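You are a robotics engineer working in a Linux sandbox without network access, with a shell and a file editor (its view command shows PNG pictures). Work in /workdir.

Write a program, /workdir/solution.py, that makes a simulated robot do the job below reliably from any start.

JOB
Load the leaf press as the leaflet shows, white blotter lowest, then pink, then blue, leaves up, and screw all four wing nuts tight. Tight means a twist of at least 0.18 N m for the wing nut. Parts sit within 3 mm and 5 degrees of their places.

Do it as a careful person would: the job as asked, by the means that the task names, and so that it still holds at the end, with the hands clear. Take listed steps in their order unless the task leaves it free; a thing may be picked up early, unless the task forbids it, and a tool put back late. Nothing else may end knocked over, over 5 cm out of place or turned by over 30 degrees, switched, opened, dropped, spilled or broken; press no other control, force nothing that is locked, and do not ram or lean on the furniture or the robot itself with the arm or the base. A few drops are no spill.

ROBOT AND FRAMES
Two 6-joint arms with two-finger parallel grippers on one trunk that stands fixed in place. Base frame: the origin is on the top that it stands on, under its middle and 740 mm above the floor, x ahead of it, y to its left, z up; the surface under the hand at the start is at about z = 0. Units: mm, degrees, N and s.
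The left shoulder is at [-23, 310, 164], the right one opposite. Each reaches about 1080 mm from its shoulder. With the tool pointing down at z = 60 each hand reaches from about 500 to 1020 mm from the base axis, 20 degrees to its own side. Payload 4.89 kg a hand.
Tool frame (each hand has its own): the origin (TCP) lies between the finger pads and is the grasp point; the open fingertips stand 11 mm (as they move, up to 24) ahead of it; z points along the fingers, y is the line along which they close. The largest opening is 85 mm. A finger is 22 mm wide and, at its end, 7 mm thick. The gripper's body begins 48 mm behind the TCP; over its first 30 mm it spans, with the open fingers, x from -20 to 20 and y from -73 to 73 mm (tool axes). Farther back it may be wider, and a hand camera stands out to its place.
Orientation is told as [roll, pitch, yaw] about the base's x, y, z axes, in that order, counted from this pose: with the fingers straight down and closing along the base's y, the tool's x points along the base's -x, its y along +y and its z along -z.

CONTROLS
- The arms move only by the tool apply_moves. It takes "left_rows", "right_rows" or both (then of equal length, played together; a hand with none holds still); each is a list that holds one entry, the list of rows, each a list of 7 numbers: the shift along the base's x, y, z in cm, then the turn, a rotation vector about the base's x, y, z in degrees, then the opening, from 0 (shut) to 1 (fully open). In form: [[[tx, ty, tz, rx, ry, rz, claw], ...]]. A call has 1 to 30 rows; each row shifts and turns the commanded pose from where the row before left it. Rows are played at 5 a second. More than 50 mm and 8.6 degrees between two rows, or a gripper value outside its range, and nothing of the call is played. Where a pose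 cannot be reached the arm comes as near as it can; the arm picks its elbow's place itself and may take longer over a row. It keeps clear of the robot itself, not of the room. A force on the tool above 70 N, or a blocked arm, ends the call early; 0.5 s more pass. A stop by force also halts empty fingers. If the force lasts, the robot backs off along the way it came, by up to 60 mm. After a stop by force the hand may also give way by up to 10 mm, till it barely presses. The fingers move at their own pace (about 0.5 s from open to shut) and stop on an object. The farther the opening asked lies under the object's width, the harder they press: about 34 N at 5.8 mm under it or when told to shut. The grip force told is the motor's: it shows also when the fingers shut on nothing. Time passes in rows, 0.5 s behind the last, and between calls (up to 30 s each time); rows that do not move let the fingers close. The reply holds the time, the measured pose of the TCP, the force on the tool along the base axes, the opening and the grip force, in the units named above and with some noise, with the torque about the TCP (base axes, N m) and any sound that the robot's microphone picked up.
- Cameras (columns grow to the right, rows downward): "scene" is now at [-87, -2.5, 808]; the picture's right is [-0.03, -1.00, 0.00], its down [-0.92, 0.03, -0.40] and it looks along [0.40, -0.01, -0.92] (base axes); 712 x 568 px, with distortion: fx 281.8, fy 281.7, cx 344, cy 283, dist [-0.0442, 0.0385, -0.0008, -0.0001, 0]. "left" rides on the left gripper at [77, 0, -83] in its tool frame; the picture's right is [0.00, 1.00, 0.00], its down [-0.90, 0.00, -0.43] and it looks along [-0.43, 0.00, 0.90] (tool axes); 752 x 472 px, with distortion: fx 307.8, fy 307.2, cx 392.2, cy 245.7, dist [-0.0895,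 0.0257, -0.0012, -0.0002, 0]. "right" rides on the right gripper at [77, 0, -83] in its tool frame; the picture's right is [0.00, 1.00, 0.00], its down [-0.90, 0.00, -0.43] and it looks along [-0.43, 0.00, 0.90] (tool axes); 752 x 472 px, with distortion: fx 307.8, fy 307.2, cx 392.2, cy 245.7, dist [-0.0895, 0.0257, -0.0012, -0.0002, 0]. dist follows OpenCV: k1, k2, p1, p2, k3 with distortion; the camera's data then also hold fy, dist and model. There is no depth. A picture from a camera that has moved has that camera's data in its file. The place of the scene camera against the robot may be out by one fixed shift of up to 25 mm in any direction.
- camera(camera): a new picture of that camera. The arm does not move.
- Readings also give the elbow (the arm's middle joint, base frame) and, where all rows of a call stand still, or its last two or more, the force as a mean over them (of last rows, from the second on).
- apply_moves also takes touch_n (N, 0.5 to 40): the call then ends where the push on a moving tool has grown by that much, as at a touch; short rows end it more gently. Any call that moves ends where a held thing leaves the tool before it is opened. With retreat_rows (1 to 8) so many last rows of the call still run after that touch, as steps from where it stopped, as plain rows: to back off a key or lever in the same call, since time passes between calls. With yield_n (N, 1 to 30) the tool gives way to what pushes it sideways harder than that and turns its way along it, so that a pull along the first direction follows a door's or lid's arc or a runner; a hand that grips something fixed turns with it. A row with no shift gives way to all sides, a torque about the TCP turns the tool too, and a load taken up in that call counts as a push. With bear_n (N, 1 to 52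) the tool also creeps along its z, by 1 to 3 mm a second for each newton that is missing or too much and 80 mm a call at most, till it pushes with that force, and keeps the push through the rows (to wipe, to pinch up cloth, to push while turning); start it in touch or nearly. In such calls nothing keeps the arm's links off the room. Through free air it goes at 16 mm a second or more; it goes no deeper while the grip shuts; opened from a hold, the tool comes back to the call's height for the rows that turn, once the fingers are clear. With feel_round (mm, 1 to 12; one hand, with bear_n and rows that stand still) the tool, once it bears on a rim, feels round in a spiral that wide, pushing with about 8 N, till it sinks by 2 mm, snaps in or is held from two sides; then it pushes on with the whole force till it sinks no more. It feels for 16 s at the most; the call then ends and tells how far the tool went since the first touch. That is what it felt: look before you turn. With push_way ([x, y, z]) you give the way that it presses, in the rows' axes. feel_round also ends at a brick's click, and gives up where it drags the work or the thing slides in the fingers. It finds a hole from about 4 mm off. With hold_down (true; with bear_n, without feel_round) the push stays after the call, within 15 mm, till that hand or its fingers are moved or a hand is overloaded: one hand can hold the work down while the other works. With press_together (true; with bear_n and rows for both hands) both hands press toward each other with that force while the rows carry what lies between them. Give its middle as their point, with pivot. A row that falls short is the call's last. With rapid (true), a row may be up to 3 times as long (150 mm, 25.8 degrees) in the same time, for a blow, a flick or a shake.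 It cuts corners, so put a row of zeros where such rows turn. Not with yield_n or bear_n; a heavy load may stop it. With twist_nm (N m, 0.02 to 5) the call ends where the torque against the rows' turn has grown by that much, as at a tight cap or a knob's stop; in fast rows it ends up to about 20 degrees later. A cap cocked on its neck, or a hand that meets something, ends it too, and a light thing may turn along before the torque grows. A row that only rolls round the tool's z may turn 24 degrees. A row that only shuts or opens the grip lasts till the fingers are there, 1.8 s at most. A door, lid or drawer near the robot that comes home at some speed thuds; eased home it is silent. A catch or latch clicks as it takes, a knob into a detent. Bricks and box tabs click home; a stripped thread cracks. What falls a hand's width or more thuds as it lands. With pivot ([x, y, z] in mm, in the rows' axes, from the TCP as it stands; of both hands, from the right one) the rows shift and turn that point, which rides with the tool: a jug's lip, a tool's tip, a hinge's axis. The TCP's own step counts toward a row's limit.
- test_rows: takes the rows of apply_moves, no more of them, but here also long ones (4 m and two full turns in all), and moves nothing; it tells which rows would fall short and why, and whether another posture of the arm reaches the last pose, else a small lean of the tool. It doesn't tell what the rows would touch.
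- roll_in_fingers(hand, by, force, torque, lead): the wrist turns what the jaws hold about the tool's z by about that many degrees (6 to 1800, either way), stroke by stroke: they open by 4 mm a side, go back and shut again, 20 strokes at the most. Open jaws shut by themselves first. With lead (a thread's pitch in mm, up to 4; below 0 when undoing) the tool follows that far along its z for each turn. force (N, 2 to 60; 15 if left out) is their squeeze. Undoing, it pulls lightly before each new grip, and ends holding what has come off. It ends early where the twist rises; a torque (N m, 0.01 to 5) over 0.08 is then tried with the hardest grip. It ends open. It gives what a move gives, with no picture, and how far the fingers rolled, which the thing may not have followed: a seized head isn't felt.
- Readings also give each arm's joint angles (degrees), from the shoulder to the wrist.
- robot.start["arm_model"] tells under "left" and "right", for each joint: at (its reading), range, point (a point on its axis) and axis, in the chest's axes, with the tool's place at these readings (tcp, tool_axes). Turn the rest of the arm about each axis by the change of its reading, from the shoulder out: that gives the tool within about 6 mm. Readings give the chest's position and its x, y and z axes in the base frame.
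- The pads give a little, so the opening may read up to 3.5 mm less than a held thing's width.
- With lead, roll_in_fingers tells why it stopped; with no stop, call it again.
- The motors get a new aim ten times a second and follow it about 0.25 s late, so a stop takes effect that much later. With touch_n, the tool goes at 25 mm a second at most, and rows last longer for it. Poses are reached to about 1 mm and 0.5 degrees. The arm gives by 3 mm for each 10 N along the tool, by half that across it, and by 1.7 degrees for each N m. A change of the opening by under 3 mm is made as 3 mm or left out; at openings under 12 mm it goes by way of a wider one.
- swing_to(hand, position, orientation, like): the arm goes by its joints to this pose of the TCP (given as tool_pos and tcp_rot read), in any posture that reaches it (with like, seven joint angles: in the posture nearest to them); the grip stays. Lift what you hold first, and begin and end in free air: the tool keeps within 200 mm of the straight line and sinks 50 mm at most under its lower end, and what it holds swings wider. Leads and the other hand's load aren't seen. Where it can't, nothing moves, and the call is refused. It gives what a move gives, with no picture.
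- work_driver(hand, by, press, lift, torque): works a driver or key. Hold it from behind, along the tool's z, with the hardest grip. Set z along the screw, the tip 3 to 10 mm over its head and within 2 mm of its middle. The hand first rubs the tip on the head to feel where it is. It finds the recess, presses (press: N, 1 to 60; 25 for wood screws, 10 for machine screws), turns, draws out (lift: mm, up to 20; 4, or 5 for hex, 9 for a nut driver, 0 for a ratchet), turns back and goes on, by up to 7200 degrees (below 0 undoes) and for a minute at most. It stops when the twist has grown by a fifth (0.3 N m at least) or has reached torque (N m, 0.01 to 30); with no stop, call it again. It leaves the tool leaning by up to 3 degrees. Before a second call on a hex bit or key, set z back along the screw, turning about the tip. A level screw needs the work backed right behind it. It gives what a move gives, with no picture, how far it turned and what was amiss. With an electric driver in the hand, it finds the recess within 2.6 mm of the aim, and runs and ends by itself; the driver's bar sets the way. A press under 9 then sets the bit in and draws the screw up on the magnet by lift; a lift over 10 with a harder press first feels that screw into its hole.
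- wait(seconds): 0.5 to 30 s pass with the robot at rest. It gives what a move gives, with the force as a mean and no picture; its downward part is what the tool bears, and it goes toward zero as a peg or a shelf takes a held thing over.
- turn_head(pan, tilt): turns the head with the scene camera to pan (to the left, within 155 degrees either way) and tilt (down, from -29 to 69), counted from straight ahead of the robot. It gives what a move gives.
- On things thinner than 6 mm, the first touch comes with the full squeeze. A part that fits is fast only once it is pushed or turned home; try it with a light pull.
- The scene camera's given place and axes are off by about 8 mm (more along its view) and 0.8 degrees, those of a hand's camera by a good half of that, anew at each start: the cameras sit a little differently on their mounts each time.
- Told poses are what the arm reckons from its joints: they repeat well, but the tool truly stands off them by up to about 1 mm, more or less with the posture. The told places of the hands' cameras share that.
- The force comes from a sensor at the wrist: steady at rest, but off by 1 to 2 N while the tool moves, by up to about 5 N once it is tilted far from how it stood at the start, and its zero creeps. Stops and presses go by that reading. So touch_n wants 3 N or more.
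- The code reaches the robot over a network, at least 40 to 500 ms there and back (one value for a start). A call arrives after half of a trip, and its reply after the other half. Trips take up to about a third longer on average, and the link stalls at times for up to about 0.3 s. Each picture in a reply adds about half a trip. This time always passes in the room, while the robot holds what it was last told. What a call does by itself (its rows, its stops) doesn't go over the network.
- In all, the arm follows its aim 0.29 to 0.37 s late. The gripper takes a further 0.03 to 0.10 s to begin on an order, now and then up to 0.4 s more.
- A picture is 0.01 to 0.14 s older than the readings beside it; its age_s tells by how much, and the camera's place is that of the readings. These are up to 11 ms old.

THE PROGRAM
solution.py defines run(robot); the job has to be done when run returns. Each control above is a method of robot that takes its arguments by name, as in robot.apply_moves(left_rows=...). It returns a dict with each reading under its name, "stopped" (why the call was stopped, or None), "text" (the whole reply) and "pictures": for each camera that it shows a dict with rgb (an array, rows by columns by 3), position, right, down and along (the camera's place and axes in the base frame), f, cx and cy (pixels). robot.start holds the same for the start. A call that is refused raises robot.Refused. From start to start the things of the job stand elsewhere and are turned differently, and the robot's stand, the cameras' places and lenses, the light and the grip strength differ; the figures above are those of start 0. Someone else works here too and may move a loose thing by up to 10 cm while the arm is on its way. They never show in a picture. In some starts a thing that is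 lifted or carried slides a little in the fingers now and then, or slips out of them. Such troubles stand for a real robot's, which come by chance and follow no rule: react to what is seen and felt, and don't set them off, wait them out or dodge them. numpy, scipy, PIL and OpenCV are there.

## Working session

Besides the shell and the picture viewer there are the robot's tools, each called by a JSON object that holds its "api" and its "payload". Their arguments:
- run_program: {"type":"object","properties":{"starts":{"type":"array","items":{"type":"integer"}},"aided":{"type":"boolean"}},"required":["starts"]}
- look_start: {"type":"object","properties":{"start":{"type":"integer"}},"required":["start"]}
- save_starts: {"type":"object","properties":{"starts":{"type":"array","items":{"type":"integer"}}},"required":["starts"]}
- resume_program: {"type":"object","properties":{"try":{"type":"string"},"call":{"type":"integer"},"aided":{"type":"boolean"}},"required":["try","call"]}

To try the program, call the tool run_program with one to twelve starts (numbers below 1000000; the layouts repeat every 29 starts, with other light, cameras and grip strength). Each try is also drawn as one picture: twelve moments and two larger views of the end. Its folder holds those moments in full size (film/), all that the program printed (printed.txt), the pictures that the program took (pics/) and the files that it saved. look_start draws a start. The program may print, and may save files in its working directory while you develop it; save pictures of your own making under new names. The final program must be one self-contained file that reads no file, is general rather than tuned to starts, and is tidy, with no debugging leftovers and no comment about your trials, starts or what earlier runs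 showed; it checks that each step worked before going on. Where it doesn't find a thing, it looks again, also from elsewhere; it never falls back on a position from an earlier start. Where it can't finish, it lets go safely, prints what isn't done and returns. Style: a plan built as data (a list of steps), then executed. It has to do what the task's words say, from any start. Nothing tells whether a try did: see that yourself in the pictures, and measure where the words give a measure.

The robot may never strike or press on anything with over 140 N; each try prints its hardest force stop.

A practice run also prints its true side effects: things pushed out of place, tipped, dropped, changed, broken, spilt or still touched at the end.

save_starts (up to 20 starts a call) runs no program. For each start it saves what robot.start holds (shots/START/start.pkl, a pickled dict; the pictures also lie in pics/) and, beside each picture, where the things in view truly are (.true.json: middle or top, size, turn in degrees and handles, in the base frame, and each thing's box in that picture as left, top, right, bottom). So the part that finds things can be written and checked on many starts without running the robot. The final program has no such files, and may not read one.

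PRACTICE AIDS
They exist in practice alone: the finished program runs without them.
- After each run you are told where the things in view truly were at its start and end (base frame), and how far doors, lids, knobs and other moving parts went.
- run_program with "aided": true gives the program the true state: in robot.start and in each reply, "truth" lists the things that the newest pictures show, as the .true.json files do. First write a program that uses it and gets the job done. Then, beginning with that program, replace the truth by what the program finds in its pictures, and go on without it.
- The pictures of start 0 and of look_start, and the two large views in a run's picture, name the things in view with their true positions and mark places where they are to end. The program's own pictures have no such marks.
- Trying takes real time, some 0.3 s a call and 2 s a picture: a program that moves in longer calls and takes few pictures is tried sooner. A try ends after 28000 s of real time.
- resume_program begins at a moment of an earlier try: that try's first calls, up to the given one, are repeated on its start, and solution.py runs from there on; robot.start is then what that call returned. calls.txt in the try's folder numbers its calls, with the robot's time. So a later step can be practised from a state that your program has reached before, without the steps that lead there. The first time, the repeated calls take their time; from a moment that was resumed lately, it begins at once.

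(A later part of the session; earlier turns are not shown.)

```bash
cd /workdir && cat src/30_parts.py src/50_bench.py
```

```text
# --------------------------------------------------------------------------------- the parts
# A part's frame lies in the middle of its underside, z up; it is gripped along its y.

BASE_TOP, STOP_TOP, STUD_TOP = 14.0, 47.0, 68.0
STUDS = [(50.0, 33.0), (-50.0, -33.0), (50.0, -33.0), (-50.0, 33.0)]
STOP_HOLES = [(86.0, 0.0), (-86.0, 0.0)]
BOARD_TOP, RISER_TOP, HOLDER_TOP = 6.0, 14.0, 20.0
BOSS_TOP, WING_THICKNESS, PITCH = 9.4, 2.7, 1.0     # of a wing nut


@dataclass(frozen=True)
class Colour:
    """A stretch of hues (log red/green, log blue/green) and of log brightness, against the table's."""
    first: tuple
    last: tuple
    spread: float
    light: tuple
    shaded: "Colour" = None

    def likeness(self, tint):
        first, along = np.array(self.first), np.subtract(self.last, self.first)
        offset = tint[..., :2] - first
        offset -= np.clip(offset @ along / (along @ along), 0, 1)[..., None] * along
        offset[..., 1] /= np.hypot(1, 0.03 * np.exp(-tint[..., 1] - tint[..., 2]) / self.spread)   # dim blue is unsure
        off_light = tint[..., 2] - np.clip(tint[..., 2], *self.light)
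        likeness = 1 / (1 + ((offset ** 2).sum(-1) / self.spread ** 2 + (off_light / 0.2) ** 2) ** 2)
        return likeness if self.shaded is None else np.maximum(likeness, self.shaded.likeness(tint))


PINE = Colour((0.12, -0.14), (0.21, -0.33), 0.055, (-0.45, 1.2))
KRAFT = Colour((0.24, -0.26), (0.30, -0.38), 0.06, (-0.6, 0.7))
WALNUT = Colour((0.17, -0.05), (0.42, -0.36), 0.075, (-2.0, -0.2), Colour((0.25, -0.3), (0.35, -0.45), 0.08, (-2.0, -1.0)))
BRASS = Colour((0.15, -0.52), (0.32, -1.5), 0.2, (-1.8, 1.2))
WHITE = Colour((0.0, 0.0), (0.05, -0.03), 0.07, (0.1, 1.3))
PINK = Colour((0.24, 0.08), (0.36, 0.02), 0.09, (-0.4, 1.0))
BLUE = Colour((-0.18, 0.16), (-0.26, 0.24), 0.08, (0.0, 1.0))
GREEN = Colour((-0.28, -0.22), (-0.48, -0.38), 0.10, (-1.2, 0.4))
STEEL = Colour((-0.04, -0.02), (0.10, 0.10), 0.10, (-0.5, 1.3), Colour((-0.05, -0.15), (0.10, 0.10), 0.10, (-1.6, -0.5)))
FELT = Colour((-0.14, 0.13), (-0.20, 0.26), 0.08, (-1.5, -0.1))
TABLE = Colour((-0.04, -0.04), (0.02, 0.03), 0.07, (-0.8, 0.3))


def circle(radius, z, count=24, middle=(0, 0)):
    angles = np.arange(count) * 2 * np.pi / count
    return np.stack([middle[0] + radius * np.cos(angles), middle[1] + radius * np.sin(angles),
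                     np.full(count, float(z))], 1)


def corners(size):
    return np.array(list(itertools.product((-0.5, 0.5), (-0.5, 0.5), (0, 1)))) * size


def rim(length, width, z, spacing):
    """Edge samples (point, outward direction, whether the part's colour lies inside) of a rectangle."""
    samples = []
    for out, side, across, along in ((X, Y, length, width), (Y, X, width, length)):
        count = int(np.clip(along / spacing, 10, 36))
        for sign, place in itertools.product((-1, 1), np.linspace(2 - along / 2, along / 2 - 2, count)):
            samples.append([*(sign * across / 2 * out + place * side + z * Z), *(sign * out), 1])
    return samples


def ring(radius, z, middle=(0, 0), hole=False, count=14, coloured=1):
    """Edge samples of a disc or of a hole."""
    return [[*point, *((-1 if hole else 1) * out), coloured]
            for point, out in zip(circle(radius, z, count, middle), circle(1, 0, count))]


@dataclass(frozen=True)
class Grip:
    """A way to pinch a part: at a point of it, along one of its axes."""
    point: tuple
    width: float
    dip: float              # how far under the point the fingertips should reach
    least: float            # and how far they must
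    axis: tuple = (0, 1, 0)
    cost: float = 0.0
    level: bool = False     # the fingers close on a level line, however the part is turned
    slants: tuple = (0, 0.4)    # between which the sine of the axis's slope must lie
    spare: float = 11.0     # how much wider the fingers are as they come
    inset: float = 0.0      # how far the point must lie from the pads' sides
    rough: bool = False     # it only serves to bring a stray part to a clear spot


@dataclass(eq=False)
class Kind:
    """A sort of part: its size, its looks, the ways in which it can lie and be gripped."""
    name: str
    size: tuple
    colour: Colour
    grips: list = field(default_factory=list)
    edges: list = field(default_factory=list)       # samples on its top; without them its outline is used
    marks: list = field(default_factory=list)       # samples on its top that add to its outline
    pieces: list = None                             # convex pieces, as corner points
    rests: list = None                              # attitude on a level support, and period of its yaw
    support: float = RISER_TOP                      # the height on which it is laid out
    wobble: float = 1.0                             # how far off its attitude it tends to lie
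    drop: float = 3.0                               # how far over its seat it may be let go
    pinch: float = 5.0                              # how far under its width the fingers are told to go
    rims: tuple = (STUD_TOP,)                       # the heights on which it may catch on its way to its seat
    slack: float = 3.0                              # how far over its seat it may seem to be when it is there
    rocks: float = 0.0                              # the tilt from which it rocks upright by itself
    open_below: bool = False                        # its outline has no lower end
    sunk: float = 0.0                               # how much of it may be hidden while it stands

    def __post_init__(self):
        self.edges, self.marks = (np.array(samples, float).reshape(-1, 7) for samples in (self.edges, self.marks))
        self.pieces = self.pieces or [corners(self.size)]
        self.rests = self.rests or [(np.eye(4), 180)]
        self.middle = shift(z=self.size[2] / 2)
        self.round = self.rests[0][1] == 0
        self.large = self.size[0] > 50

    def points(self):
        return np.concatenate(self.pieces)

    def bearings(self):
        """Closely spaced points on which it may rest."""
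        if not self.large:
            return self.points()
        x, y = (np.linspace(-side / 2, side / 2, int(side / 5) + 2) for side in self.size[:2])
        return np.array(list(itertools.product(x, y, [0])))

    def lodgings(self, levels):
        """How it may be found (rest, height): as it is laid out, or in any rest on one of the levels."""
        rests = range(len(self.rests))
        laid_out = {(rest, self.support) for rest in rests[:1 if self.sunk else None]}
        return sorted(laid_out | set(itertools.product(rests, levels)))

    def stagings(self, pose):
        """The attitudes in which it can be set down, from this pose.  Let go half raised, it rocks into its rest."""
        attitudes = [attitude for attitude, _ in self.rests[1 if self.sunk else 0:2]]
        if self.large:
            roll = np.degrees(np.arctan2(pose[2, 1], pose[2, 2]))
            spin = X * (roll if abs(roll) < 36 else 52 * np.sign(roll))
        else:
            spin = -Y * np.sign(pose[2, 0]) * np.clip(tilt_of(pose) - 76, 0, self.rocks)
        edge = np.sign(np.cross(spin, Z)) * self.size / 2
        return [attitudes[0] @ shift(*edge) @ turn(spin) @ shift(*-edge), *attitudes[1:]]

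    def settled(self, pose):
        """How it comes to lie when it is let go in this pose."""
        if tilt_of(pose) > 60:
            return pose
        lowest = min(self.points(), key=lambda point: apply(pose, point)[2])
        return flat(*apply(pose, lowest), yaw_of(pose)) @ shift(*-lowest[:2])

    def variants(self, pose):
        """Poses that are easily taken for this one: a nut on its side may have rolled on one wing or tipped on both."""
        if not self.rocks or tilt_of(pose) < 45:
            return [pose]
        heading = flat(*(pose @ self.middle)[:3, 3], np.degrees(np.arctan2(pose[1, 2], pose[0, 2])))
        return [pose] + [heading @ turn(Y * tip) @ turn(Z * roll) @ inverse(self.middle)
                         for tip, roll in ((90, 0), (90, 18), (90, -18), (119, 0))]

    def look(self, pose):
        """The kind as it shows in this pose, unless it is held."""
        if self.large and tilt_of(pose) > 35:
            return replace(self, edges=[])
        if not self.sunk or tilt_of(pose) > 45:
            return self
        return replace(self, pieces=[np.maximum(piece, (-99, -99, self.sunk)) for piece in self.pieces], open_below=True)


def face_grips(places, edge, thickness, dip):
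    """Grips on the faces of a flat part that stands on one of its long sides."""
    return [Grip((x, y, thickness / 2), thickness, dip, 1.0, (0, 0, 1), 60 + abs(x), True, (0, 0.84), 24.0, rough=True)
            for x in places for y in (edge, -edge)]


def sheet(name, thickness, colour):
    dip, places = max(thickness / 2 + 1.5, 8 - thickness / 2), (0, 28, -28, 58, -58)
    grips = [Grip((x, 0, thickness / 2), 58.0, dip, 0.3, cost=2 * abs(x)) for x in places]
    grips += [replace(grip, cost=grip.cost / 2, level=True, slants=(0.04, 0.62), rough=True) for grip in grips]
    return Kind(name, (161.0, 58.0, thickness), colour, grips + face_grips(places, 22, thickness, 6),
                rim(161.0, 58.0, thickness, 4), pinch=3.0, drop=8.0, rims=(STUD_TOP, STOP_TOP))


def on_side(angle, middle, height):
    """The attitude of a part that has fallen over towards x, with its middle at a height."""
    return shift(z=height) @ turn(angle * Y) @ shift(z=-middle)


def drum(*rings):
    return np.concatenate([circle(radius, z) for radius, z in rings])


def wing(sign):
    outline = [(5.0, 2.3), (11.1, 4.1), (16.0, 10.2), (16.0, 16.2), (12.9, 18.3), (8.6, 16.4), (5.0, 9.7)]
    return np.array([(x, sign * y, z) for y, z in outline for x in (-WING_THICKNESS / 2, WING_THICKNESS / 2)])


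BASE = Kind("press base", (204.0, 104.0, BASE_TOP), PINE, support=0.0, wobble=0.3, edges=(
    rim(204.0, 103.4, BASE_TOP, 5)
    + [s for hole in STOP_HOLES for s in ring(4.47, BASE_TOP, hole, hole=True)]
    + [s for stud in STUDS for s in ring(1.95, STUD_TOP + 0.3, stud, count=10, coloured=0)]))
WHITE_BLOTTER = sheet("white blotter", 3.0, WHITE)
PINK_BLOTTER = sheet("pink blotter", 3.0, PINK)
BLUE_BLOTTER = sheet("blue blotter", 3.0, BLUE)
CARD = sheet("drying card", 4.0, KRAFT)
PLATE = sheet("pressing plate", 9.0, GREEN)
BATTEN = Kind("clamp batten", (92.0, 22.0, 12.0), WALNUT,
              [Grip((x, 0, 6.0), 22.0, 4.5, -1.5, cost=2 * abs(x)) for x in (0, 26, -26)]
              + face_grips((0, 26, -26), 6, 12.0, 4),
              rim(91.6, 21.6, 12.0, 3) + [s for x in (-33, 33) for s in ring(3.9, 12.0, (x, 0), hole=True)],
              support=BOARD_TOP / 2, wobble=6.0)
WASHER = Kind("washer", (18.0, 18.0, 2.0), STEEL, [Grip((0, 0, 1.0), 18.0, 5.0, 0.0, level=True, inset=3.0)],
              ring(9.05, 2.0, count=40) + ring(3.25, 2.0, hole=True, count=18),
              pieces=[drum((9, 0), (9, 2))], rests=[(np.eye(4), 0)], drop=6.0)
STOP = Kind("end stop", (8.0, 8.0, 44.0), WALNUT,
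            [Grip((0, 0, z), 8.0, 8.0, 1.5, cost=35 - z, level=True, rough=z < 35) for z in (35, 22, 9)],
            support=7.0, wobble=2.0, drop=0.0, sunk=14.0, rims=(BASE_TOP,), slack=5.0,
            pieces=[drum((3, 0), (4, 1), (4, 43), (3, 44))], rests=[(np.eye(4), 0), (on_side(90, 22, 4), 180)])
NUT = Kind("wing nut", (13.0, 32.0, 18.2), BRASS,
           [Grip((0, 0, 13.2), 32.0, 6.0, 0.0, level=True),
            Grip((0, 0, 8.7), 17.4, 5.0, -0.2, axis=(0, 0, 1), cost=25)],
           support=BOARD_TOP / 2, wobble=8.0, slack=2.5, rocks=28.0, marks=ring(2.9, BOSS_TOP, hole=True, count=24),
           pieces=[drum((6.7, 0), (5.35, BOSS_TOP)), wing(1), wing(-1)],
           rests=[(np.eye(4), 180), (on_side(90, 9.1, 6.5), 360), (on_side(119, 9.1, 5.9), 360)])

# ---------------------------------------------------------------- what is known of the table

@dataclass(eq=False)
class Part:
    kind: Kind
    pose: np.ndarray        # in the base frame; in the tool's while a hand holds it
    width: float = 0.0      # between the fingers that hold it
    origin: object = None   # the tool's pose when it took the part
    strayed: bool = False   # it no longer lies as it was laid out

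    def outline(self):
        return apply(self.pose, np.concatenate([corners(np.multiply(self.kind.size, (share, 1, 1)))
                                                for share in (1, 0.5, 0)]))

    def moved(self, frame):
        return Part(self.kind, frame @ self.pose)

    def middle(self):
        return (self.pose @ self.kind.middle)[:3, 3]

    def box(self, margin=0.0):
        return self.pose @ self.kind.middle, np.add(self.kind.size, 2 * margin)

    def stands(self):
        """Boxes round the ribs, pin or holder on which the part is laid out."""
        x, y, z = self.pose[:3, 3]
        if self.kind is STOP:
            return [(shift(x, y, HOLDER_TOP / 2), (50, 50, HOLDER_TOP))]
        places = [] if self.kind.support != RISER_TOP else (-48, 48) if self.kind.large else (0,)
        size = (11, 41, RISER_TOP) if self.kind.large else (9, 9, RISER_TOP)
        return [(flat(x, y, RISER_TOP / 2 - 1, yaw_of(self.pose)) @ shift(x=place), size) for place in places]


class Bench:
    """The parts that were found, those that are built in, and a map of the table under them."""
    CELL = 3.0

    def __init__(self):
        self.press = None
        self.loose = []
        self.built = []         # their poses are in the press's frame
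        self.stands = []
        self.missed = {}        # where a part of a kind was last seen before it went missing
        self.cells = plane_grid((250, 0), (330, 870), self.CELL, BOARD_TOP / 2)
        self.sums = np.full((3, *self.cells.shape[:2]), 1e-6)      # felt, bare table, weight
        self.boards = np.zeros(self.cells.shape[:2])

    def stack(self, without=None):
        return [part.moved(self.press.pose) for part in self.built if part is not without]

    def built_at(self, kind, place):
        return next((part for part in self.built
                     if part.kind is kind and np.linalg.norm(part.pose[:2, 3] - place) < 5), None)

    def of_kind(self, kind):
        return [part for part in self.loose if part.kind is kind]

    def at_hand(self, kind):
        """The loose parts of a kind: first the strays, then the nearest to the press."""
        return sorted(self.of_kind(kind), key=lambda part: (not part.strayed, gap(part.pose, self.press.pose)[0]))

    def count(self, kind):
        return sum(part.kind is kind for part in self.loose + self.built)

    def lose(self, part):
        """Strike off a part that is not where it was."""
        self.loose = [other for other in self.loose if other is not part]
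        self.missed[part.kind] = part.middle() * (1, 1, 0) + (0, 0, 10)

    def boxes(self, without=None):
        """Everything that a hand has to keep clear of."""
        return ([part.box(1.0) for part in self.loose if part is not without] + self.stands
                + [part.box() for part in [self.press, *self.stack(without)]]
                + [(self.press.pose @ shift(x, y, STUD_TOP / 2), (6, 6, STUD_TOP)) for x, y in STUDS])

    def levels(self, place, reach):
        """The heights on which something dropped near a place may have come to lie."""
        levels = [BOARD_TOP / 2]
        for middle, size in self.boxes():
            top = middle[2, 3] + size[2] / 2
            if min(size[:2]) > 20 and box_distance(place, [(middle, size)]) < reach and top > min(levels) + 6:
                levels += [top] if all(abs(top - level) > 6 for level in levels) else []
        return levels

    def admits(self, part, strayed):
        """Whether a part that seems to be seen can be there; only one that has strayed may lie on others."""
        others = self.loose + self.stack() + ([] if self.press is None else [self.press])
        for other in others:
            if overlap(part.kind, part.pose, other.kind, other.pose):
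                on_top = part.middle()[2] > other.middle()[2] + other.kind.size[2] / 2
                alike = other.kind.colour is part.kind.colour
                if not strayed or not on_top or alike and (not other.kind.large or gap(part.pose, other.pose)[0] < 12):
                    return False
        return not strayed or -11 < self.hover(part) < 11

    def hover(self, part):
        """How far a part seems to be over the floor or the stand that it is most likely to rest on."""
        points, support = apply(part.pose, part.kind.bearings()), part.kind.support
        lowest = points[:, 2].min()
        below = [box for box in self.boxes() if box[0][2, 3] < lowest]
        return min([(points[:, 2] - self.floor(points, below)).min()] + [lowest - support] * (support > BOARD_TOP), key=abs)

    def chart(self, picture):
        """Add what a picture shows of the felt boards and of the bare table; near views count most."""
        weight = picture.shows(self.cells) * (300 / np.linalg.norm(self.cells - picture.pose[:3, 3], axis=-1)) ** 6
        tints = picture.tint(picture.colours(picture.project(self.cells)))
        self.sums += weight * np.stack([FELT.likeness(tints), TABLE.likeness(tints), np.ones_like(weight)])
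        felt = ndimage.binary_opening(self.sums[0] > np.maximum(self.sums[1], 0.25 * self.sums[2]), np.ones((2, 2)))
        felt &= np.linalg.norm(self.cells, axis=-1) > 75
        patches, count = ndimage.label(ndimage.binary_dilation(felt, iterations=3))
        boards = np.zeros(felt.shape, np.uint8)
        for patch in range(1, count + 1):
            cells = np.argwhere(felt & (patches == patch))[:, ::-1]
            if len(cells) > 400:
                cv2.fillConvexPoly(boards, cv2.convexHull(np.int32(cells)), 1)
        self.boards = BOARD_TOP * boards

    def floor(self, points, boxes):
        """The height of whatever lies under each point."""
        cell = np.rint((points[:, :2] - self.cells[0, 0, :2]) / self.CELL).astype(int)
        column, row = np.clip(cell, 0, np.array(self.boards.shape[::-1]) - 1).T
        heights = self.boards[row, column]
        for middle, size in boxes:
            if np.abs(middle[:2, 3] - points[0, :2]).max() < max(size) + 100:
                level = np.column_stack([points[:, :2], np.full(len(points), middle[2, 3])])
                under = np.all(np.abs((level - middle[:3, 3]) @ middle[:3, :3]) < np.add(size, 1.0) / 2, axis=1)
                heights[under] = np.maximum(heights[under], middle[2, 3] + np.abs(middle[2, :3]) @ size / 2)
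        return heights

    def clear_spots(self, radius, near, without=None):
        """Places on the bare table with so much room round them, the nearest to a point first."""
        boxes = self.boxes(without)
        sideways = [middle[1, 3] for middle, _ in boxes]
        x, y = self.cells[..., 0], self.cells[..., 1]
        bare = ndimage.median_filter(self.sums[1] / self.sums[2], 3) > 0.35
        bare &= (x > 60) & (x < LEAFLET_FOOT - 30) & (y > min(sideways) - 40) & (y < max(sideways) + 40)
        bare &= box_distance(self.cells, [(shift(z=BOARD_TOP / 2 - m[2, 3]) @ m, size) for m, size in boxes]) > 5
        room = ndimage.distance_transform_edt(bare & (self.boards == 0)) * self.CELL
        places, rooms = self.cells[room > radius] * (1, 1, 0), room[room > radius]
        spots = []
        for place in places[np.argsort(np.linalg.norm(places - near, axis=1) - 4 * np.minimum(rooms - radius, 20))][::5]:
            if all(np.linalg.norm(place - other) > 70 for other in spots):
                spots.append(place)
        return spots
```

```bash
cd /workdir && cat src/40_vision.py
```

```text
# ------------------------------------------------------------------------------------ vision

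EDGE_NOISE = 0.35       # pixels
FAINT_EDGE = 3.0        # grey levels in half a pixel


def finger_boxes(opening):
    """Tool-frame boxes (middle pose, size) of the fingers and their links, a little oversize."""
    tip, side = tip_reach(opening), opening / 2
    return [(shift(0, sign * (side + y), tip - back), size) for sign in (-1, 1) for y, back, size in (
        (3.7, 19, (24, 9.5, 40)), (10, 27, (18, 12, 42)), (17, 66, (42, 36, 52)))]


def blocked(origin, points, boxes):
    """Which of the points are hidden from the origin behind one of the boxes."""
    rays = (points - origin).reshape(-1, 3).T
    hidden = np.zeros(rays.shape[1], bool)
    for middle, size in boxes:
        start, half = (origin - middle[:3, 3]) @ middle[:3, :3], np.array(size) / 2
        slowness = 1 / (middle[:3, :3].T @ rays + 1e-9)
        a, b = (-half - start)[:, None] * slowness, (half - start)[:, None] * slowness
        enter, leave = np.minimum(a, b).max(0), np.maximum(a, b).min(0)
        hidden |= (enter < leave) & (enter < 1) & (leave > 0)
    return hidden.reshape(points.shape[:-1])


class Picture:
    """A picture with its camera's place.  A hand's picture also knows the tool's pose."""

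    def __init__(self, shot, arm=None):
        self.rgb = np.float32(shot["rgb"])
        self.told = np.eye(4)
        self.told[:3] = np.stack([shot[key] for key in ("right", "down", "along", "position")], 1)
        self.focus = np.array([shot["f"], shot.get("fy", shot["f"])])
        self.centre = np.array([shot["cx"], shot["cy"]]) - 0.5
        self.lens = np.array(shot.get("dist", np.zeros(5)), float)
        self.arm = arm
        self.tool = None if arm is None else arm.pose.copy()
        self.screens = [] if arm is None else [(arm.pose @ m, size) for m, size in finger_boxes(arm.opening)]
        self.grey = self.table_colour()

    @property
    def pose(self):
        return self.told if self.arm is None else self.told @ self.arm.eye

    def behind(self, boxes):
        """The same picture, with what these boxes hide left out."""
        picture = copy.copy(self)
        picture.screens = self.screens + boxes
        return picture

    def aim(self):
        """The point of the table in the picture's middle."""
        return self.pose[:3, 3] - self.pose[:3, 2] * self.pose[2, 3] / self.pose[2, 2]

    def raised(self, pose, height):
        """A pose moved along its line of sight till it is that much higher."""
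        ray = self.pose[:3, 3] - pose[:3, 3]
        return shift(*ray * height / ray[2]) @ pose

    def project(self, points, pose=None):
        pose = self.pose if pose is None else pose
        local = (points - pose[:3, 3]) @ pose[:3, :3]
        depth = np.maximum(local[..., 2], 1.0)
        x, y = local[..., 0] / depth, local[..., 1] / depth
        k1, k2, p1, p2, _ = self.lens
        square = np.minimum(x * x + y * y, 4.0)
        radial = 1 + square * (k1 + k2 * square)
        return self.centre + self.focus * np.stack([x * radial + 2 * p1 * x * y + p2 * (square + 2 * x * x),
                                                    y * radial + p1 * (square + 2 * y * y) + 2 * p2 * x * y], -1)

    def shows(self, points):
        pixels = self.project(points)
        inside = ((pixels > 5) & (pixels < np.array(self.rgb.shape[1::-1]) - 6)).all(-1)
        return inside & ~blocked(self.pose[:3, 3], points, self.screens)

    def colours(self, pixels):
        pixels = np.float32(pixels)
        return cv2.remap(self.rgb, pixels[..., 0], pixels[..., 1], cv2.INTER_LINEAR, borderMode=cv2.BORDER_REPLICATE)

    @staticmethod
    def raw_tint(colours):
        red, green, blue = np.moveaxis(np.log(np.maximum(colours, 0) + 4), -1, 0)
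        return np.stack([red - green, blue - green, green], -1)

    def tint(self, colours):
        return self.raw_tint(colours) - self.grey

    def table_colour(self):
        """The tint of the bare table, which shows the camera's colour cast and exposure."""
        points = plane_grid((270, 0), (280, 800), 8.0, 0.0)
        tints = self.raw_tint(self.colours(self.project(points)))[self.shows(points)]
        known = getattr(self.arm, "grey", None)
        grey = np.array([-0.07, -0.11, np.log(120)]) if known is None else known.copy()
        for reach in (0.12, 0.08, 0.06, 0.05) if known is None else (0.05,):
            near = tints[(np.linalg.norm(tints[:, :2] - grey[:2], axis=1) < reach) & (tints[:, 2] > np.log(45))]
            if len(near) > 60:
                grey[2] = np.percentile(near[:, 2], 60)
                grey[:2] = np.median(near[:, :2], 0) if known is None else grey[:2]
        return grey

    def plan_view(self, colour, points):
        """How much each point of a grid has a colour, and whether it can be seen."""
        seen = self.shows(points)
        return np.float32(colour.likeness(self.tint(self.colours(self.project(points)))) * seen), np.float32(seen)


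def plane_grid(middle, reach, step, z):
    """Level points, with x along the columns and y along the rows."""
    x, y = (m + step * np.arange(-int(r / step), int(r / step) + 1) for m, r in zip(middle, np.broadcast_to(reach, 2)))
    return np.stack([*np.meshgrid(x, y), np.full((len(y), len(x)), float(z))], -1)


# -- searching by colour and shape

def stencil(kind, pose, eye, z, cells):
    """Masks of a part and of its surroundings, as a view from the eye casts them on the level z."""
    step, half, band = np.linalg.norm(kind.size) / cells, int(0.7 * cells), cells // 18
    body = np.zeros((2 * half + 1,) * 2, np.uint8)
    middle = (pose @ kind.middle)[:2, 3]
    for piece in kind.pieces:
        points = apply(pose, piece[piece[:, 2] == kind.size[2]] if len(kind.edges) else piece)
        cast = eye + (points - eye) * ((z - eye[2]) / (points[:, 2:] - eye[2]))
        hull = cv2.convexHull(np.int32(((cast[:, :2] - middle) / step + half) * 16 + 0.5))
        cv2.fillConvexPoly(body, hull, 1, shift=4)
    kernel = np.ones((2 * band + 1,) * 2, np.uint8)
    around = cv2.dilate(body, kernel) - body
    if min(kind.size[:2]) > 40:
        body -= cv2.erode(body, kernel)         # leaves cover a blotter's middle
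    return np.float32(body / body.sum()), np.float32(around / around.sum())


def match(picture, kind, attitude, place, yaws, cells, slack):
    """The best (score, yaw, place) of a part near a place, on a grid of so many cells to its length."""
    step = np.linalg.norm(kind.size) / cells
    like, seen = picture.plan_view(kind.colour, plane_grid(place[:2], (int(0.7 * cells) + slack + 0.5) * step,
                                                           step, place[2]))
    trials = []
    for yaw in yaws:
        masks = stencil(kind, flat(place[0], place[1], 0, yaw) @ attitude, picture.pose[:3, 3], place[2], cells)
        body, around = (cv2.matchTemplate(like, mask, cv2.TM_CCORR) for mask in masks)
        if not seen.all():
            body /= np.maximum(cv2.matchTemplate(seen, masks[0], cv2.TM_CCORR), 0.7)
            around /= np.maximum(cv2.matchTemplate(seen, masks[1], cv2.TM_CCORR), 0.3)
        _, score, _, at = cv2.minMaxLoc(body - 0.7 * around)
        trials.append((score, yaw, place + np.array([at[0] - slack, at[1] - slack, 0]) * step))
    return max(trials, key=lambda trial: trial[0])


def peaks_of(scores, grid, spacing, least, most):
    """The highest peaks (score, point) of scores on a grid, before the leaflet."""
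    peaks = np.argwhere((scores == ndimage.maximum_filter(scores, int(spacing) | 1)) & (scores > least)
                        & (grid[..., 0] < LEAFLET_FOOT - 10))
    return sorted(((scores[tuple(at)], grid[tuple(at)]) for at in peaks), key=lambda peak: -peak[0])[:most]


def spot_washers(picture, middle, reach, support):
    """Washers have the table's colour, so they are found by their two round edges."""
    step = 0.9
    grid = plane_grid(middle[:2], reach, step, support + WASHER.size[2])
    light = cv2.GaussianBlur(np.log(picture.colours(picture.project(grid)).mean(-1) + 20), (0, 0), 0.7)
    slope = cv2.Sobel(light, cv2.CV_32F, 1, 0) + 1j * cv2.Sobel(light, cv2.CV_32F, 0, 1)
    direction = slope ** 2 / (np.abs(slope) ** 2 + 0.15 ** 2) * picture.shows(grid)
    offsets = plane_grid((0, 0), 12, step, 0) @ (1, 1j, 0)
    rings = [np.exp(-(np.abs(offsets) - radius) ** 2 / 0.8) for radius in (9.0, 3.25)]
    radial = np.exp(2j * np.angle(offsets)) * (0.7 * rings[0] / rings[0].sum() + 0.3 * rings[1] / rings[1].sum())
    scores = sum(cv2.filter2D(np.float32(part(direction)), -1, np.float32(part(radial))) for part in (np.real, np.imag))
    return [(score, shift(x, y, support)) for score, (x, y, _) in peaks_of(scores, grid, 20, 0.3, 10)]


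def spot(picture, kind, middle, reach, rest, support):
    """Rough poses (score, pose) of parts of one kind in a picture, within reach of a place."""
    if kind is WASHER:
        return spot_washers(picture, middle, reach, support)
    attitude, period = kind.rests[rest]
    attitude = shift(z=support) @ attitude
    kind = kind.look(attitude)
    z = apply(attitude, kind.edges[:1, :3] if len(kind.edges) else kind.points())[:, 2].mean()
    width = min(max(kind.size[1], 10), 60)
    step = max(width / 10, 1.5)
    grid = plane_grid(middle[:2], reach, step, z)
    blurred = cv2.GaussianBlur(picture.plan_view(kind.colour, grid)[0], (0, 0), 0.35 * width / step)
    blurred -= 0.7 * cv2.GaussianBlur(blurred, (0, 0), 0.9 * width / step)
    found = []
    for _, place in peaks_of(blurred, grid, 1.2 * width / step, 0.09, 10 if period else 30):
        score, yaw, place = match(picture, kind, attitude, place, range(0, period or 1, 12), 36, 15)
        if score > 0.2:
            yaws = yaw + np.arange(-6, 7, 2) if period else [0]
            score, yaw, place = match(picture, kind, attitude, place, yaws, 72, 5)
        if score > 0.25:
            found.append((score, flat(place[0], place[1], 0, yaw) @ attitude))
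    return apart(kind, found)


def spot_askew(pictures, kind, middle, known):
    """Rough poses of a large part that may lean on anything, by a random search for its colour in several pictures.

    known: the corners of other things of that colour.
    """
    samples = np.array(rim(*kind.size[:2], kind.size[2] / 2, 12))
    points = np.concatenate([samples[:, :3] + out * samples[:, 3:6] for out in (-4, 4 + kind.size[2] / 2)])
    weights = np.repeat((1, -0.7), len(samples)) / len(samples) / len(pictures)
    likes = [np.float32(kind.colour.likeness(picture.tint(picture.rgb))) for picture in pictures]
    for (picture, like), outline in itertools.product(zip(pictures, likes), known):
        if picture.shows(outline).any():
            cv2.fillConvexPoly(like, cv2.convexHull(np.int32(picture.project(outline))), 0.1)
    chance = np.random.default_rng(0)
    for _ in range(4):
        states = chance.uniform(-1, 1, (3000, 6)) * (110, 110, 35, 90, 35, 90) + (*middle[:2], 35, 0, 0, 0)
        for spread in np.geomspace(0.25, 0.01, 14):
            axes = Rotation.from_euler("xyz", states[:, 3:], degrees=True).as_matrix()
            places = points @ axes.transpose(0, 2, 1) + states[:, None, :3]
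            scores = 0.02 * np.minimum(places[:, :len(samples), 2].min(1), 0)
            for picture, like in zip(pictures, likes):
                blurred = cv2.GaussianBlur(like, (0, 0), 0.5 + 20 * spread)
                scores += cv2.remap(blurred, np.float32(picture.project(places)), None, cv2.INTER_LINEAR) @ weights
            best = states[np.argsort(-scores)[:30]]
            states = np.vstack([best, chance.normal(best.repeat(15, 0), spread * np.array([60, 60, 60, 90, 50, 50]))])
        if scores.max() > 0.25:
            x, y, z, roll, tip, yaw = best[0]
            yield flat(x, y, z, yaw) @ turn(Y * tip) @ turn(X * roll)


def apart(kind, found):
    """The best of scored poses (score, pose, ...) that do not stand for one and the same part."""
    kept = []
    for entry in sorted(found, key=lambda entry: -entry[0]):
        if not any(overlap(kind, entry[1], kind, other[1]) for other in kept):
            kept.append(entry)
    return kept


def overlap(kind, pose, other_kind, other_pose):
    """Whether, seen from above, a part's middle lies so near another part that both cannot be there."""
    middle, other = pose @ kind.middle, other_pose @ other_kind.middle
    point = np.append(middle[:2, 3], other[2, 3])
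    return box_distance(point, [(other, other_kind.size)]) < min(max(min(kind.size[:2]) / 2 - 1, 6), 12)


# -- fitting a part to the edges in pictures

def expected_edges(picture, kind, pose):
    """Part-frame points on edges that the picture should show, their normals in it, and their flags."""
    if len(kind.edges):
        return drawn_edges(picture, kind.edges, pose)
    outline = outline_edges(picture, kind, pose)
    if len(kind.marks) and unit(picture.pose[:3, 3] - pose[:3, 3]) @ pose[:3, 2] > 0.65:
        return [np.concatenate(pair) for pair in zip(outline, drawn_edges(picture, kind.marks, pose))]
    return outline


def drawn_edges(picture, samples, pose):
    points, outward = samples[:, :3], samples[:, 3:6]
    pixels, beside, outside = (picture.project(apply(pose, points + 0.1 * step))
                               for step in (0, np.cross(Z, outward), outward))
    normals = unit(beside - pixels)[:, ::-1] * (1, -1)
    return points, normals * np.sign(((outside - pixels) * normals).sum(1))[:, None], samples[:, 6]


def outline_edges(picture, kind, pose):
    hulls, samples = [], []
    for owner, piece in enumerate(kind.pieces):
        pixels = picture.project(apply(pose, piece))
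        order = cv2.convexHull(np.float32(pixels), returnPoints=False)[:, 0]
        a, b = pixels[order], pixels[np.roll(order, -1)]
        normals = unit(b - a)[:, ::-1] * (1, -1)
        hulls.append((a, normals))
        ends = np.concatenate([[0], np.cumsum(np.linalg.norm(b - a, axis=1))])
        places = np.linspace(0, ends[-1], max(16, int(ends[-1] / 2.2)), endpoint=False)
        side = np.searchsorted(ends, places, "right") - 1
        share = ((places - ends[side]) / np.diff(ends)[side])[:, None]
        points = piece[order[side]] * (1 - share) + piece[np.roll(order, -1)[side]] * share
        samples.append(np.column_stack([points, normals[side], np.full(len(side), owner)]))
    samples = np.concatenate(samples)
    pixels = picture.project(apply(pose, samples[:, :3]))
    free = samples[:, 2] > (kind.sunk + 4 if kind.open_below else -1)
    for owner, (a, normals) in enumerate(hulls):
        free &= (samples[:, 5] == owner) | (((pixels[:, None] - a) * normals).sum(-1).max(1) > 0.7)
    return samples[free, :3], samples[free, 3:5], np.full(free.sum(), 2)


@dataclass
class Sighting:
    """Where points of a part were found in a picture, each across its edge."""
    picture: Picture
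    points: np.ndarray
    pixels: np.ndarray
    normals: np.ndarray
    coloured: np.ndarray
    weights: np.ndarray     # faint edges count less
    sought: int
    total: int

    def misses(self, pose, camera=None):
        return ((self.picture.project(apply(pose, self.points), camera) - self.pixels) * self.normals).sum(1)


def sight(picture, kind, pose, reach):
    """Search across each expected edge, up to so many pixels away, for the real one."""
    points, normals, flags = expected_edges(picture, kind, pose)
    total = len(points)
    usable = picture.shows(apply(pose, points)) & ((flags > 0) | (reach < 3))
    points, normals, flags = points[usable], normals[usable], flags[usable]
    pixels = picture.project(apply(pose, points))
    if len(points) == 0:
        return Sighting(picture, points, pixels, normals, flags, flags, 0, total)
    offsets = np.arange(-reach - 2.5, reach + 2.6, 0.5)
    line = pixels[:, None] + offsets[:, None] * normals[:, None]
    sideways = (normals[:, ::-1] * (1, -1))[:, None]
    profile = sum(picture.colours(line + k * sideways) for k in (-0.8, 0, 0.8)) / 3
    light = (profile @ (0.3, 0.59, 0.11))[..., None]
    slope = np.linalg.norm(ndimage.gaussian_filter1d(light + 0.6 * (profile - light), 1.3, axis=1, order=1), axis=-1)
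    like = kind.colour.likeness(picture.tint(profile))
    before, here, after = slope[:, 3:-5], slope[:, 4:-4], slope[:, 5:-3]
    inner, outer, offsets = like[:, :-8], like[:, 8:], offsets[4:-4]
    contrast = here / (light[:, 4:-4, 0] + 25)
    score = (np.sqrt(np.minimum(contrast, 0.25)) * np.exp(-0.5 * (offsets / (0.8 * reach)) ** 2)
             * np.where(flags[:, None] > 0, 0.25 + inner, 1)
             * (1 - np.where(flags[:, None] > 1, 0.8, 0.3 * flags[:, None]) * outer))
    score *= (here >= before) & (here > after) & (contrast > 0.012)
    at = np.arange(len(points)), score.argmax(1)
    between_steps = 0.25 * (before - after)[at] / np.minimum((before - 2 * here + after)[at], -1e-6)
    found = score[at] > 0
    pixels = pixels + (offsets[at[1]] + between_steps)[:, None] * normals
    columns = points, pixels, normals, np.where(flags > 0, inner[at], 1), here[at] / np.hypot(here[at], FAINT_EDGE)
    return Sighting(picture, *(column[found] for column in columns), len(points), total)


def robust_solve(misses, step, spread, scale, rounds=3):
    """Gauss-Newton on a step that makes the misses small; spread is its prior, scale a tolerable miss."""
    for _ in range(rounds):
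        now = misses(step)
        slopes = np.stack([misses(step + 0.01 * axis) - now for axis in np.eye(len(step))], 1) / 0.01
        weights = 1 / (1 + (now / scale) ** 2) ** 2 / max(scale, 2 * EDGE_NOISE) ** 2
        prior = np.diag(1 / np.square(spread))
        step = step - np.linalg.solve((slopes.T * weights) @ slopes + prior, (slopes.T * weights) @ now + prior @ step)
    return step


@dataclass
class Fit:
    pose: np.ndarray
    quality: float          # the share of the sought edges that lie where they should
    shown: float            # the share of the part's edges that could be sought
    colour: float           # how far the part has its kind's colour along them
    sightings: list
    step: np.ndarray        # from the pose with which it began

    def trust(self, shown=0.7):
        return self.quality * min(1, self.shown / shown) * min(1, self.colour / 0.55)


def fit(pictures, kind, pose, spread, axes=None, reaches=(6, 4, 2.5, 2), guess=(0, 0, 0, 0, 0, 0)):
    """Refine a part's pose.

    spread: how far it may be off, along and about axes at the part's middle.  guess: where the search begins.
    """
    frame = (np.eye(4) if axes is None else axes).copy()
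    frame[:3, 3] = (pose @ kind.middle)[:3, 3]
    local = inverse(frame) @ pose
    step = np.array(guess, float)
    pose = frame @ nudge(step) @ local
    for reach in reaches:
        sightings = [sight(picture, kind, pose, reach) for picture in pictures]

        def misses(trial):
            moved = frame @ nudge(trial) @ local
            return np.concatenate([s.misses(moved) * s.weights for s in sightings])
        step = robust_solve(misses, step, spread, max(reach / 3, 0.7))
        pose = frame @ nudge(step) @ local
    close = [np.abs(s.misses(pose)) < 0.9 for s in sightings]
    return Fit(pose, min(c.sum() / max(s.sought, 1) for c, s in zip(close, sightings)),
               max(s.sought / max(s.total, 1) for s in sightings),
               min(s.coloured[c].mean() if c.any() else 0 for c, s in zip(close, sightings)), sightings, step)


def detect(picture, kind, middle, reach, levels=()):
    """Fits (trust, pose, fit) of the parts of one kind that a picture shows near a place."""
    found = []
    for rest, support in kind.lodgings(levels):
        for score, pose in spot(picture, kind, middle, reach, rest, support):
            wobble = kind.wobble
            result = fit([picture], kind.look(pose), pose, (4, 4, 5, wobble, wobble, 6))
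            found.append((result.trust() * min(1, score / 0.35), result.pose, result))
    return sorted((entry for entry in found if entry[0] > 0.3), key=lambda entry: -entry[0])
```

```bash
cd /workdir && cat src/55_planner.py
```

```text
# ------------------------------------------------------------------------ choosing the grasps

LEANS = (0, 10, -10, 18, -18, 25, -25, 32, -32, 40, -40, 50, -50, 58, -58)
RELEASE_OPENING = 8.0   # by which the fingers open to let go
CLEAR_OF_WINGS = 43.0   # the opening with which the fingers pass round a nut


@dataclass
class Hold:
    """One hand's way of taking a part from where it lies."""
    arm: Arm
    grip: Grip
    spin: float
    lean: float
    tool: np.ndarray = None     # the tool's pose in the part's frame, as it takes the part
    carrying: np.ndarray = None     # and once the fingers have closed
    width: float = 0.0
    grounded: bool = False      # the fingertips have to go right down to the floor
    cost: float = 0.0
    room: float = None          # what the arm's lack of room adds to the cost, once that is known

    @property
    def opening(self):
        return self.width + self.grip.spare


@dataclass
class Move:
    """Taking a part to a seat in the press or, on its way there, to a clear spot."""
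    hold: Hold
    target: np.ndarray          # the part's pose; a seat's is in the press's frame
    stops: int                  # how often it is yet to be set down on the table, this time included


def centred(pose, grip):
    """A part's pose in the tool once the fingers have closed on it: in their middle, and square to them."""
    axis, point = pose[:3, :3] @ grip.axis, apply(pose, grip.point)
    if grip.level and not grip.axis[2]:
        axis = pose[:3, 2]
        aligned = axis if grip.slants[0] else unit(axis * (1, 0, 1))
    else:
        aligned = unit(axis * (0, 1, 0))
    spin = unit(np.cross(axis, aligned)) * np.degrees(np.arccos(min(axis @ aligned, 1)))
    return shift(*point * (1, 0, 1)) @ turn(spin) @ shift(*-point) @ pose


def leaning_cost(pose):
    lean = 180 - tilt_of(pose)
    return np.inf if lean > 63 else 0.4 * lean + lean ** 2 / 100


class Planner:
    def __init__(self, rig, bench):
        self.rig, self.bench = rig, bench
        self.refused = []       # tool poses that an arm turned out not to manage
        self.chance = np.random.default_rng(0)

    def room_cost(self, arm, poses, opening, boxes, guard=GUARD):
        """How awkward it is to lower a hand to each of these poses; infinite if it cannot be done."""
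        if any(other is arm and max(np.divide(gap(pose, poses[0]), (25, 14))) < 1 for other, pose in self.refused):
            return np.inf
        joints = []
        for pose in poses:
            for raised in (pose, shift(z=25) @ pose, shift(z=25) @ self.rig.lifted(arm, pose, opening)):
                joints.append(arm.solve(raised))
                if joints[-1] is None:
                    return np.inf
        joints = np.array(joints)
        if np.abs(np.diff(joints[:, 5])).max() > 180:
            return np.inf
        own, free, radii = arm.clearance(joints, opening, None, boxes, guard=guard)
        spare = (free - 0.15 * (radii - 3.8)).min(0)
        if own.min() < 0 or spare.min() < -0.1:
            return np.inf
        own = min(own.min(), self.rig.best_parking(arm, joints, opening, guard)[1])
        if own < 0:
            return np.inf
        return (2 * max(0, 50 - guard - own) + 0.4 * max(0, 10 - spare[radii > 7].min()) ** 2
                + max(0, 35 - joints[:, 2].min()) + max(0, np.abs(joints[:, 5]).max() - 150))

    def shaped(self, part, hold, boxes, lenience=0.0):
        """The hold worked out for where the part lies, or None if the fingers cannot get at it so."""
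        grip, point = hold.grip, apply(part.pose, hold.grip.point)
        if part.kind.round or hold.spin == 0:
            closing = (part.pose @ turn(Z * hold.spin))[:3, :3] @ grip.axis
        else:
            closing = -part.pose[:3, :3] @ grip.axis
        slant, width = abs(closing[2]), grip.width
        if not grip.slants[0] <= slant <= grip.slants[1] or grip.axis[2] and point[2] < part.middle()[2] - 3:
            return None
        if grip.level:
            closing = unit(closing * (1, 1, 0))
            point = point - slant * width / 2 * Z * (not part.kind.round and not grip.axis[2])
            width = width * np.sqrt(1 - slant ** 2) + part.kind.size[2] * slant if grip.slants[0] else width
        down = unit(closing[2] * closing - Z)
        pose = np.eye(4)
        pose[:3, :3] = np.stack([np.cross(closing, down), closing, down], 1) @ turn(Y * hold.lean)[:3, :3]
        sine, cosine = abs(np.sin(np.radians(hold.lean))), np.cos(np.radians(hold.lean))
        tips = np.concatenate([fingertips(width + more) for more in np.linspace(0, grip.spare, 3)])
        dip = grip.dip
        for _ in range(3):
            inset = np.clip(0.55 * dip / sine, grip.inset, FINGER_WIDTH / 2) if sine else FINGER_WIDTH / 2
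            depth = (dip - inset * sine) / cosine
            on_pad = np.sign(pose[2, 0]) * (inset - FINGER_WIDTH / 2) * X + (tip_reach(width) - depth) * Z
            pose[:3, 3] = point - pose[:3, :3] @ on_pad
            points = apply(pose, tips)
            too_low = (self.bench.floor(points, boxes) + 0.5 - points[:, 2]).max()
            if too_low < 0.05:
                break
            dip -= too_low
        if too_low > 0.3 or depth < grip.least - lenience:
            return None
        cost = (grip.cost + 8 * (grip.dip - dip) + leaning_cost(pose) + abs(hold.lean) * part.kind.size[0] / 80
                + 60 * slant + 12 * (hold.arm.parking is not None))
        return replace(hold, tool=inverse(part.pose) @ pose, carrying=inverse(centred(inverse(pose) @ part.pose, grip)),
                       width=width, cost=cost, room=None, grounded=dip < 3)

    def holds(self, part, boxes, leans=LEANS):
        """Every way in which fingers can take a part."""
        spins = range(0, 360, 30) if part.kind.round else (0, 180)
        found = [self.shaped(part, Hold(*choice), boxes)
                 for choice in itertools.product(self.rig.arms, part.kind.grips, spins, leans)]
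        return list(filter(None, found))

    def room_to_take(self, part, hold, boxes):
        if hold.room is None:
            hold.room = self.room_cost(hold.arm, [part.pose @ hold.tool], hold.opening, boxes)
        return hold.room

    def release(self, width, pose, boxes):
        """How far over its place a part has to be let go, so that the fingertips stay clear."""
        points = apply(pose, np.concatenate([fingertips(width), fingertips(width + RELEASE_OPENING)]))
        return max(0.0, (self.bench.floor(points, boxes) + 0.3 - points[:, 2]).max())

    def placing_cost(self, kind, hold, target, stops, boxes):
        pose = target @ hold.carrying
        drop = self.release(hold.width, pose, boxes)
        if drop > (3.5 if stops else kind.drop) or kind is NUT and not stops and tilt_of(pose) < 164:
            return np.inf
        return 3 * drop + self.room_cost(hold.arm, [shift(z=drop) @ pose], hold.width + RELEASE_OPENING, boxes, SAFE_GUARD)

    def best_move(self, part, holds, targets, stops, boxes):
        """The cheapest pair of a hold and a target; the targets differ only in their yaw."""
        best, least = None, np.inf
        frame = np.eye(4) if stops else self.bench.press.pose
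        holds = [hold for hold in holds if stops or not hold.grip.rough]
        costs = [hold.cost + leaning_cost(targets[0] @ hold.carrying) for hold in holds]
        for fixed, hold in sorted(zip(costs, holds), key=lambda entry: entry[0]):
            for target in targets:
                if fixed >= least - 5 or fixed + self.room_to_take(part, hold, boxes) >= least - 5:
                    break
                cost = fixed + hold.room + self.placing_cost(part.kind, hold, frame @ target, stops, boxes)
                if cost < least:
                    best, least = Move(hold, target, stops), cost
        return best

    def next_move(self, part, seats, most=2, holds=None, boxes=None):
        """The move to one of the seats or else the first move of a way there, with at most so many stops."""
        kind = part.kind
        boxes = boxes or self.bench.boxes(part)
        holds = holds or self.holds(part, boxes, LEANS[:1] if kind is NUT and not most else LEANS)
        holds = [hold for hold in holds if part.strayed or not hold.grip.rough]
        move = self.best_move(part, holds, seats, 0, boxes)
        if move or not most:
            return move
        near = (part.middle() + self.bench.press.middle()) / 2
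        spots = self.bench.clear_spots(np.hypot(*kind.size[:2]) / 2 + 22, near, part)[:6]
        for stops in range(1, most + 1):
            for attitude, spot in itertools.product(kind.stagings(part.pose)[:stops], spots):
                targets = [flat(*spot, yaw) @ attitude for yaw in range(0, 360, 30)]
                for _ in range(3):
                    move = self.best_move(part, holds, targets, stops, boxes)
                    if not move:
                        break
                    if self.next_move(Part(kind, kind.settled(move.target)), seats, stops - 1, boxes=boxes):
                        return move
                    targets = [target for target in targets if gap(target, move.target)[1] > 45]
        return None

    def clear_ways(self, part, boxes):
        """Level shifts along which a part can slide freely, with its pose after each; the most room at the end first."""
        bench, points = self.bench, apply(part.pose, part.kind.bearings())
        limits = np.maximum(bench.floor(points, boxes), points[:, 2].min()) + 2
        lying = flat(*part.pose[:3, 3], yaw_of(part.pose)) if part.kind.large else part.pose
        upright = [(shift(z=-middle[2, 3]) @ middle, size) for middle, size in boxes]
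        found = []
        for heading, whim in zip(circle(10.0, 0, 16), self.chance.normal(0, 4, 16)):
            for way in itertools.takewhile(lambda way: np.all(bench.floor(points + way, boxes) < limits),
                                           np.outer(range(1, 13), heading)):
                ends = apply(shift(*way) @ lying, part.kind.bearings())
                floor = bench.floor(ends, boxes)
                room = min(box_distance(ends * (1, 1, 0), upright).min(), 40) - 2 * np.ptp(floor)
                if np.linalg.norm(way) > 25 and 60 < ends[:, 0].min() and ends[:, 0].max() < LEAFLET_FOOT - 30:
                    pose = shift(*way[:2], (floor - ends[:, 2]).max()) @ lying
                    found.append((room - 0.1 * np.linalg.norm(way) + whim, way, pose))
        return [entry[1:] for entry in sorted(found, key=lambda entry: -entry[0])]

    def drag(self, part, seats):
        """For a part that no fingers get round: a hand, its pose on the part, and the shift that frees the part."""
        boxes = self.bench.boxes(part)
        if part.kind.large:
            tops = apply(part.pose, np.outer((0, 0.25, -0.25), X) * part.kind.size + part.kind.size[2] * Z)
        else:
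            tops = [np.append(part.middle()[:2], apply(part.pose, part.kind.points())[:, 2].max())]
        starts = [(arm, shift(*top) @ pointing(yaw_of(part.pose) + yaw, lean) @ shift(z=-tip_reach(0)), abs(lean) + 20 * rank)
                  for (rank, top), arm, yaw, lean in itertools.product(
                      enumerate(tops), self.rig.arms, range(0, 360, 90), (0, 15, -15))]
        costs = [more + self.room_cost(arm, [shift(z=4) @ pose], 0, boxes) for arm, pose, more in starts]
        starts = [starts[index][:2] for index in np.argsort(costs)[:8] if costs[index] < np.inf]
        fallback = None
        for way, end in self.clear_ways(part, boxes)[:30:3] if starts else []:
            drags = ((arm, pose, way) for arm, pose in starts if self.room_cost(
                arm, [shift(z=4) @ step for step in straight(pose, shift(*way) @ pose, 20)], 0, boxes) < np.inf)
            drag = next(drags, None)
            if drag and self.next_move(Part(part.kind, end), seats, 1, boxes=boxes):
                return drag
            fallback = fallback or drag
        return fallback

    def stroke(self, nut, most):
        """The hand, its pose over the flats of the wings, and the angle for the next stroke at a nut on its stud."""
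        x, y, z = nut.pose[:3, 3]
        height = max(z + BOSS_TOP, STUD_TOP) + 2 + tip_reach(WING_THICKNESS)
        starts = [self.bench.press.pose @ shift(x, y, height) @ pointing(yaw_of(nut.pose) + more) for more in (90, 270)]
        boxes = self.bench.boxes(nut)
        arms = sorted(self.rig.arms, key=lambda arm: arm.parking is not None)
        for guard, angle, arm in itertools.product((SAFE_GUARD, GUARD), (most, most * 2 / 3, most / 3), arms):
            costs = [self.room_cost(arm, [start, *rolled(start, angle, 30)], CLEAR_OF_WINGS, boxes, guard)
                     for start in starts]
            if min(costs) < np.inf:
                return arm, starts[np.argmin(costs)], angle
        self.refused.clear()
        raise Trouble("no hand has room to turn the wing nut")
```

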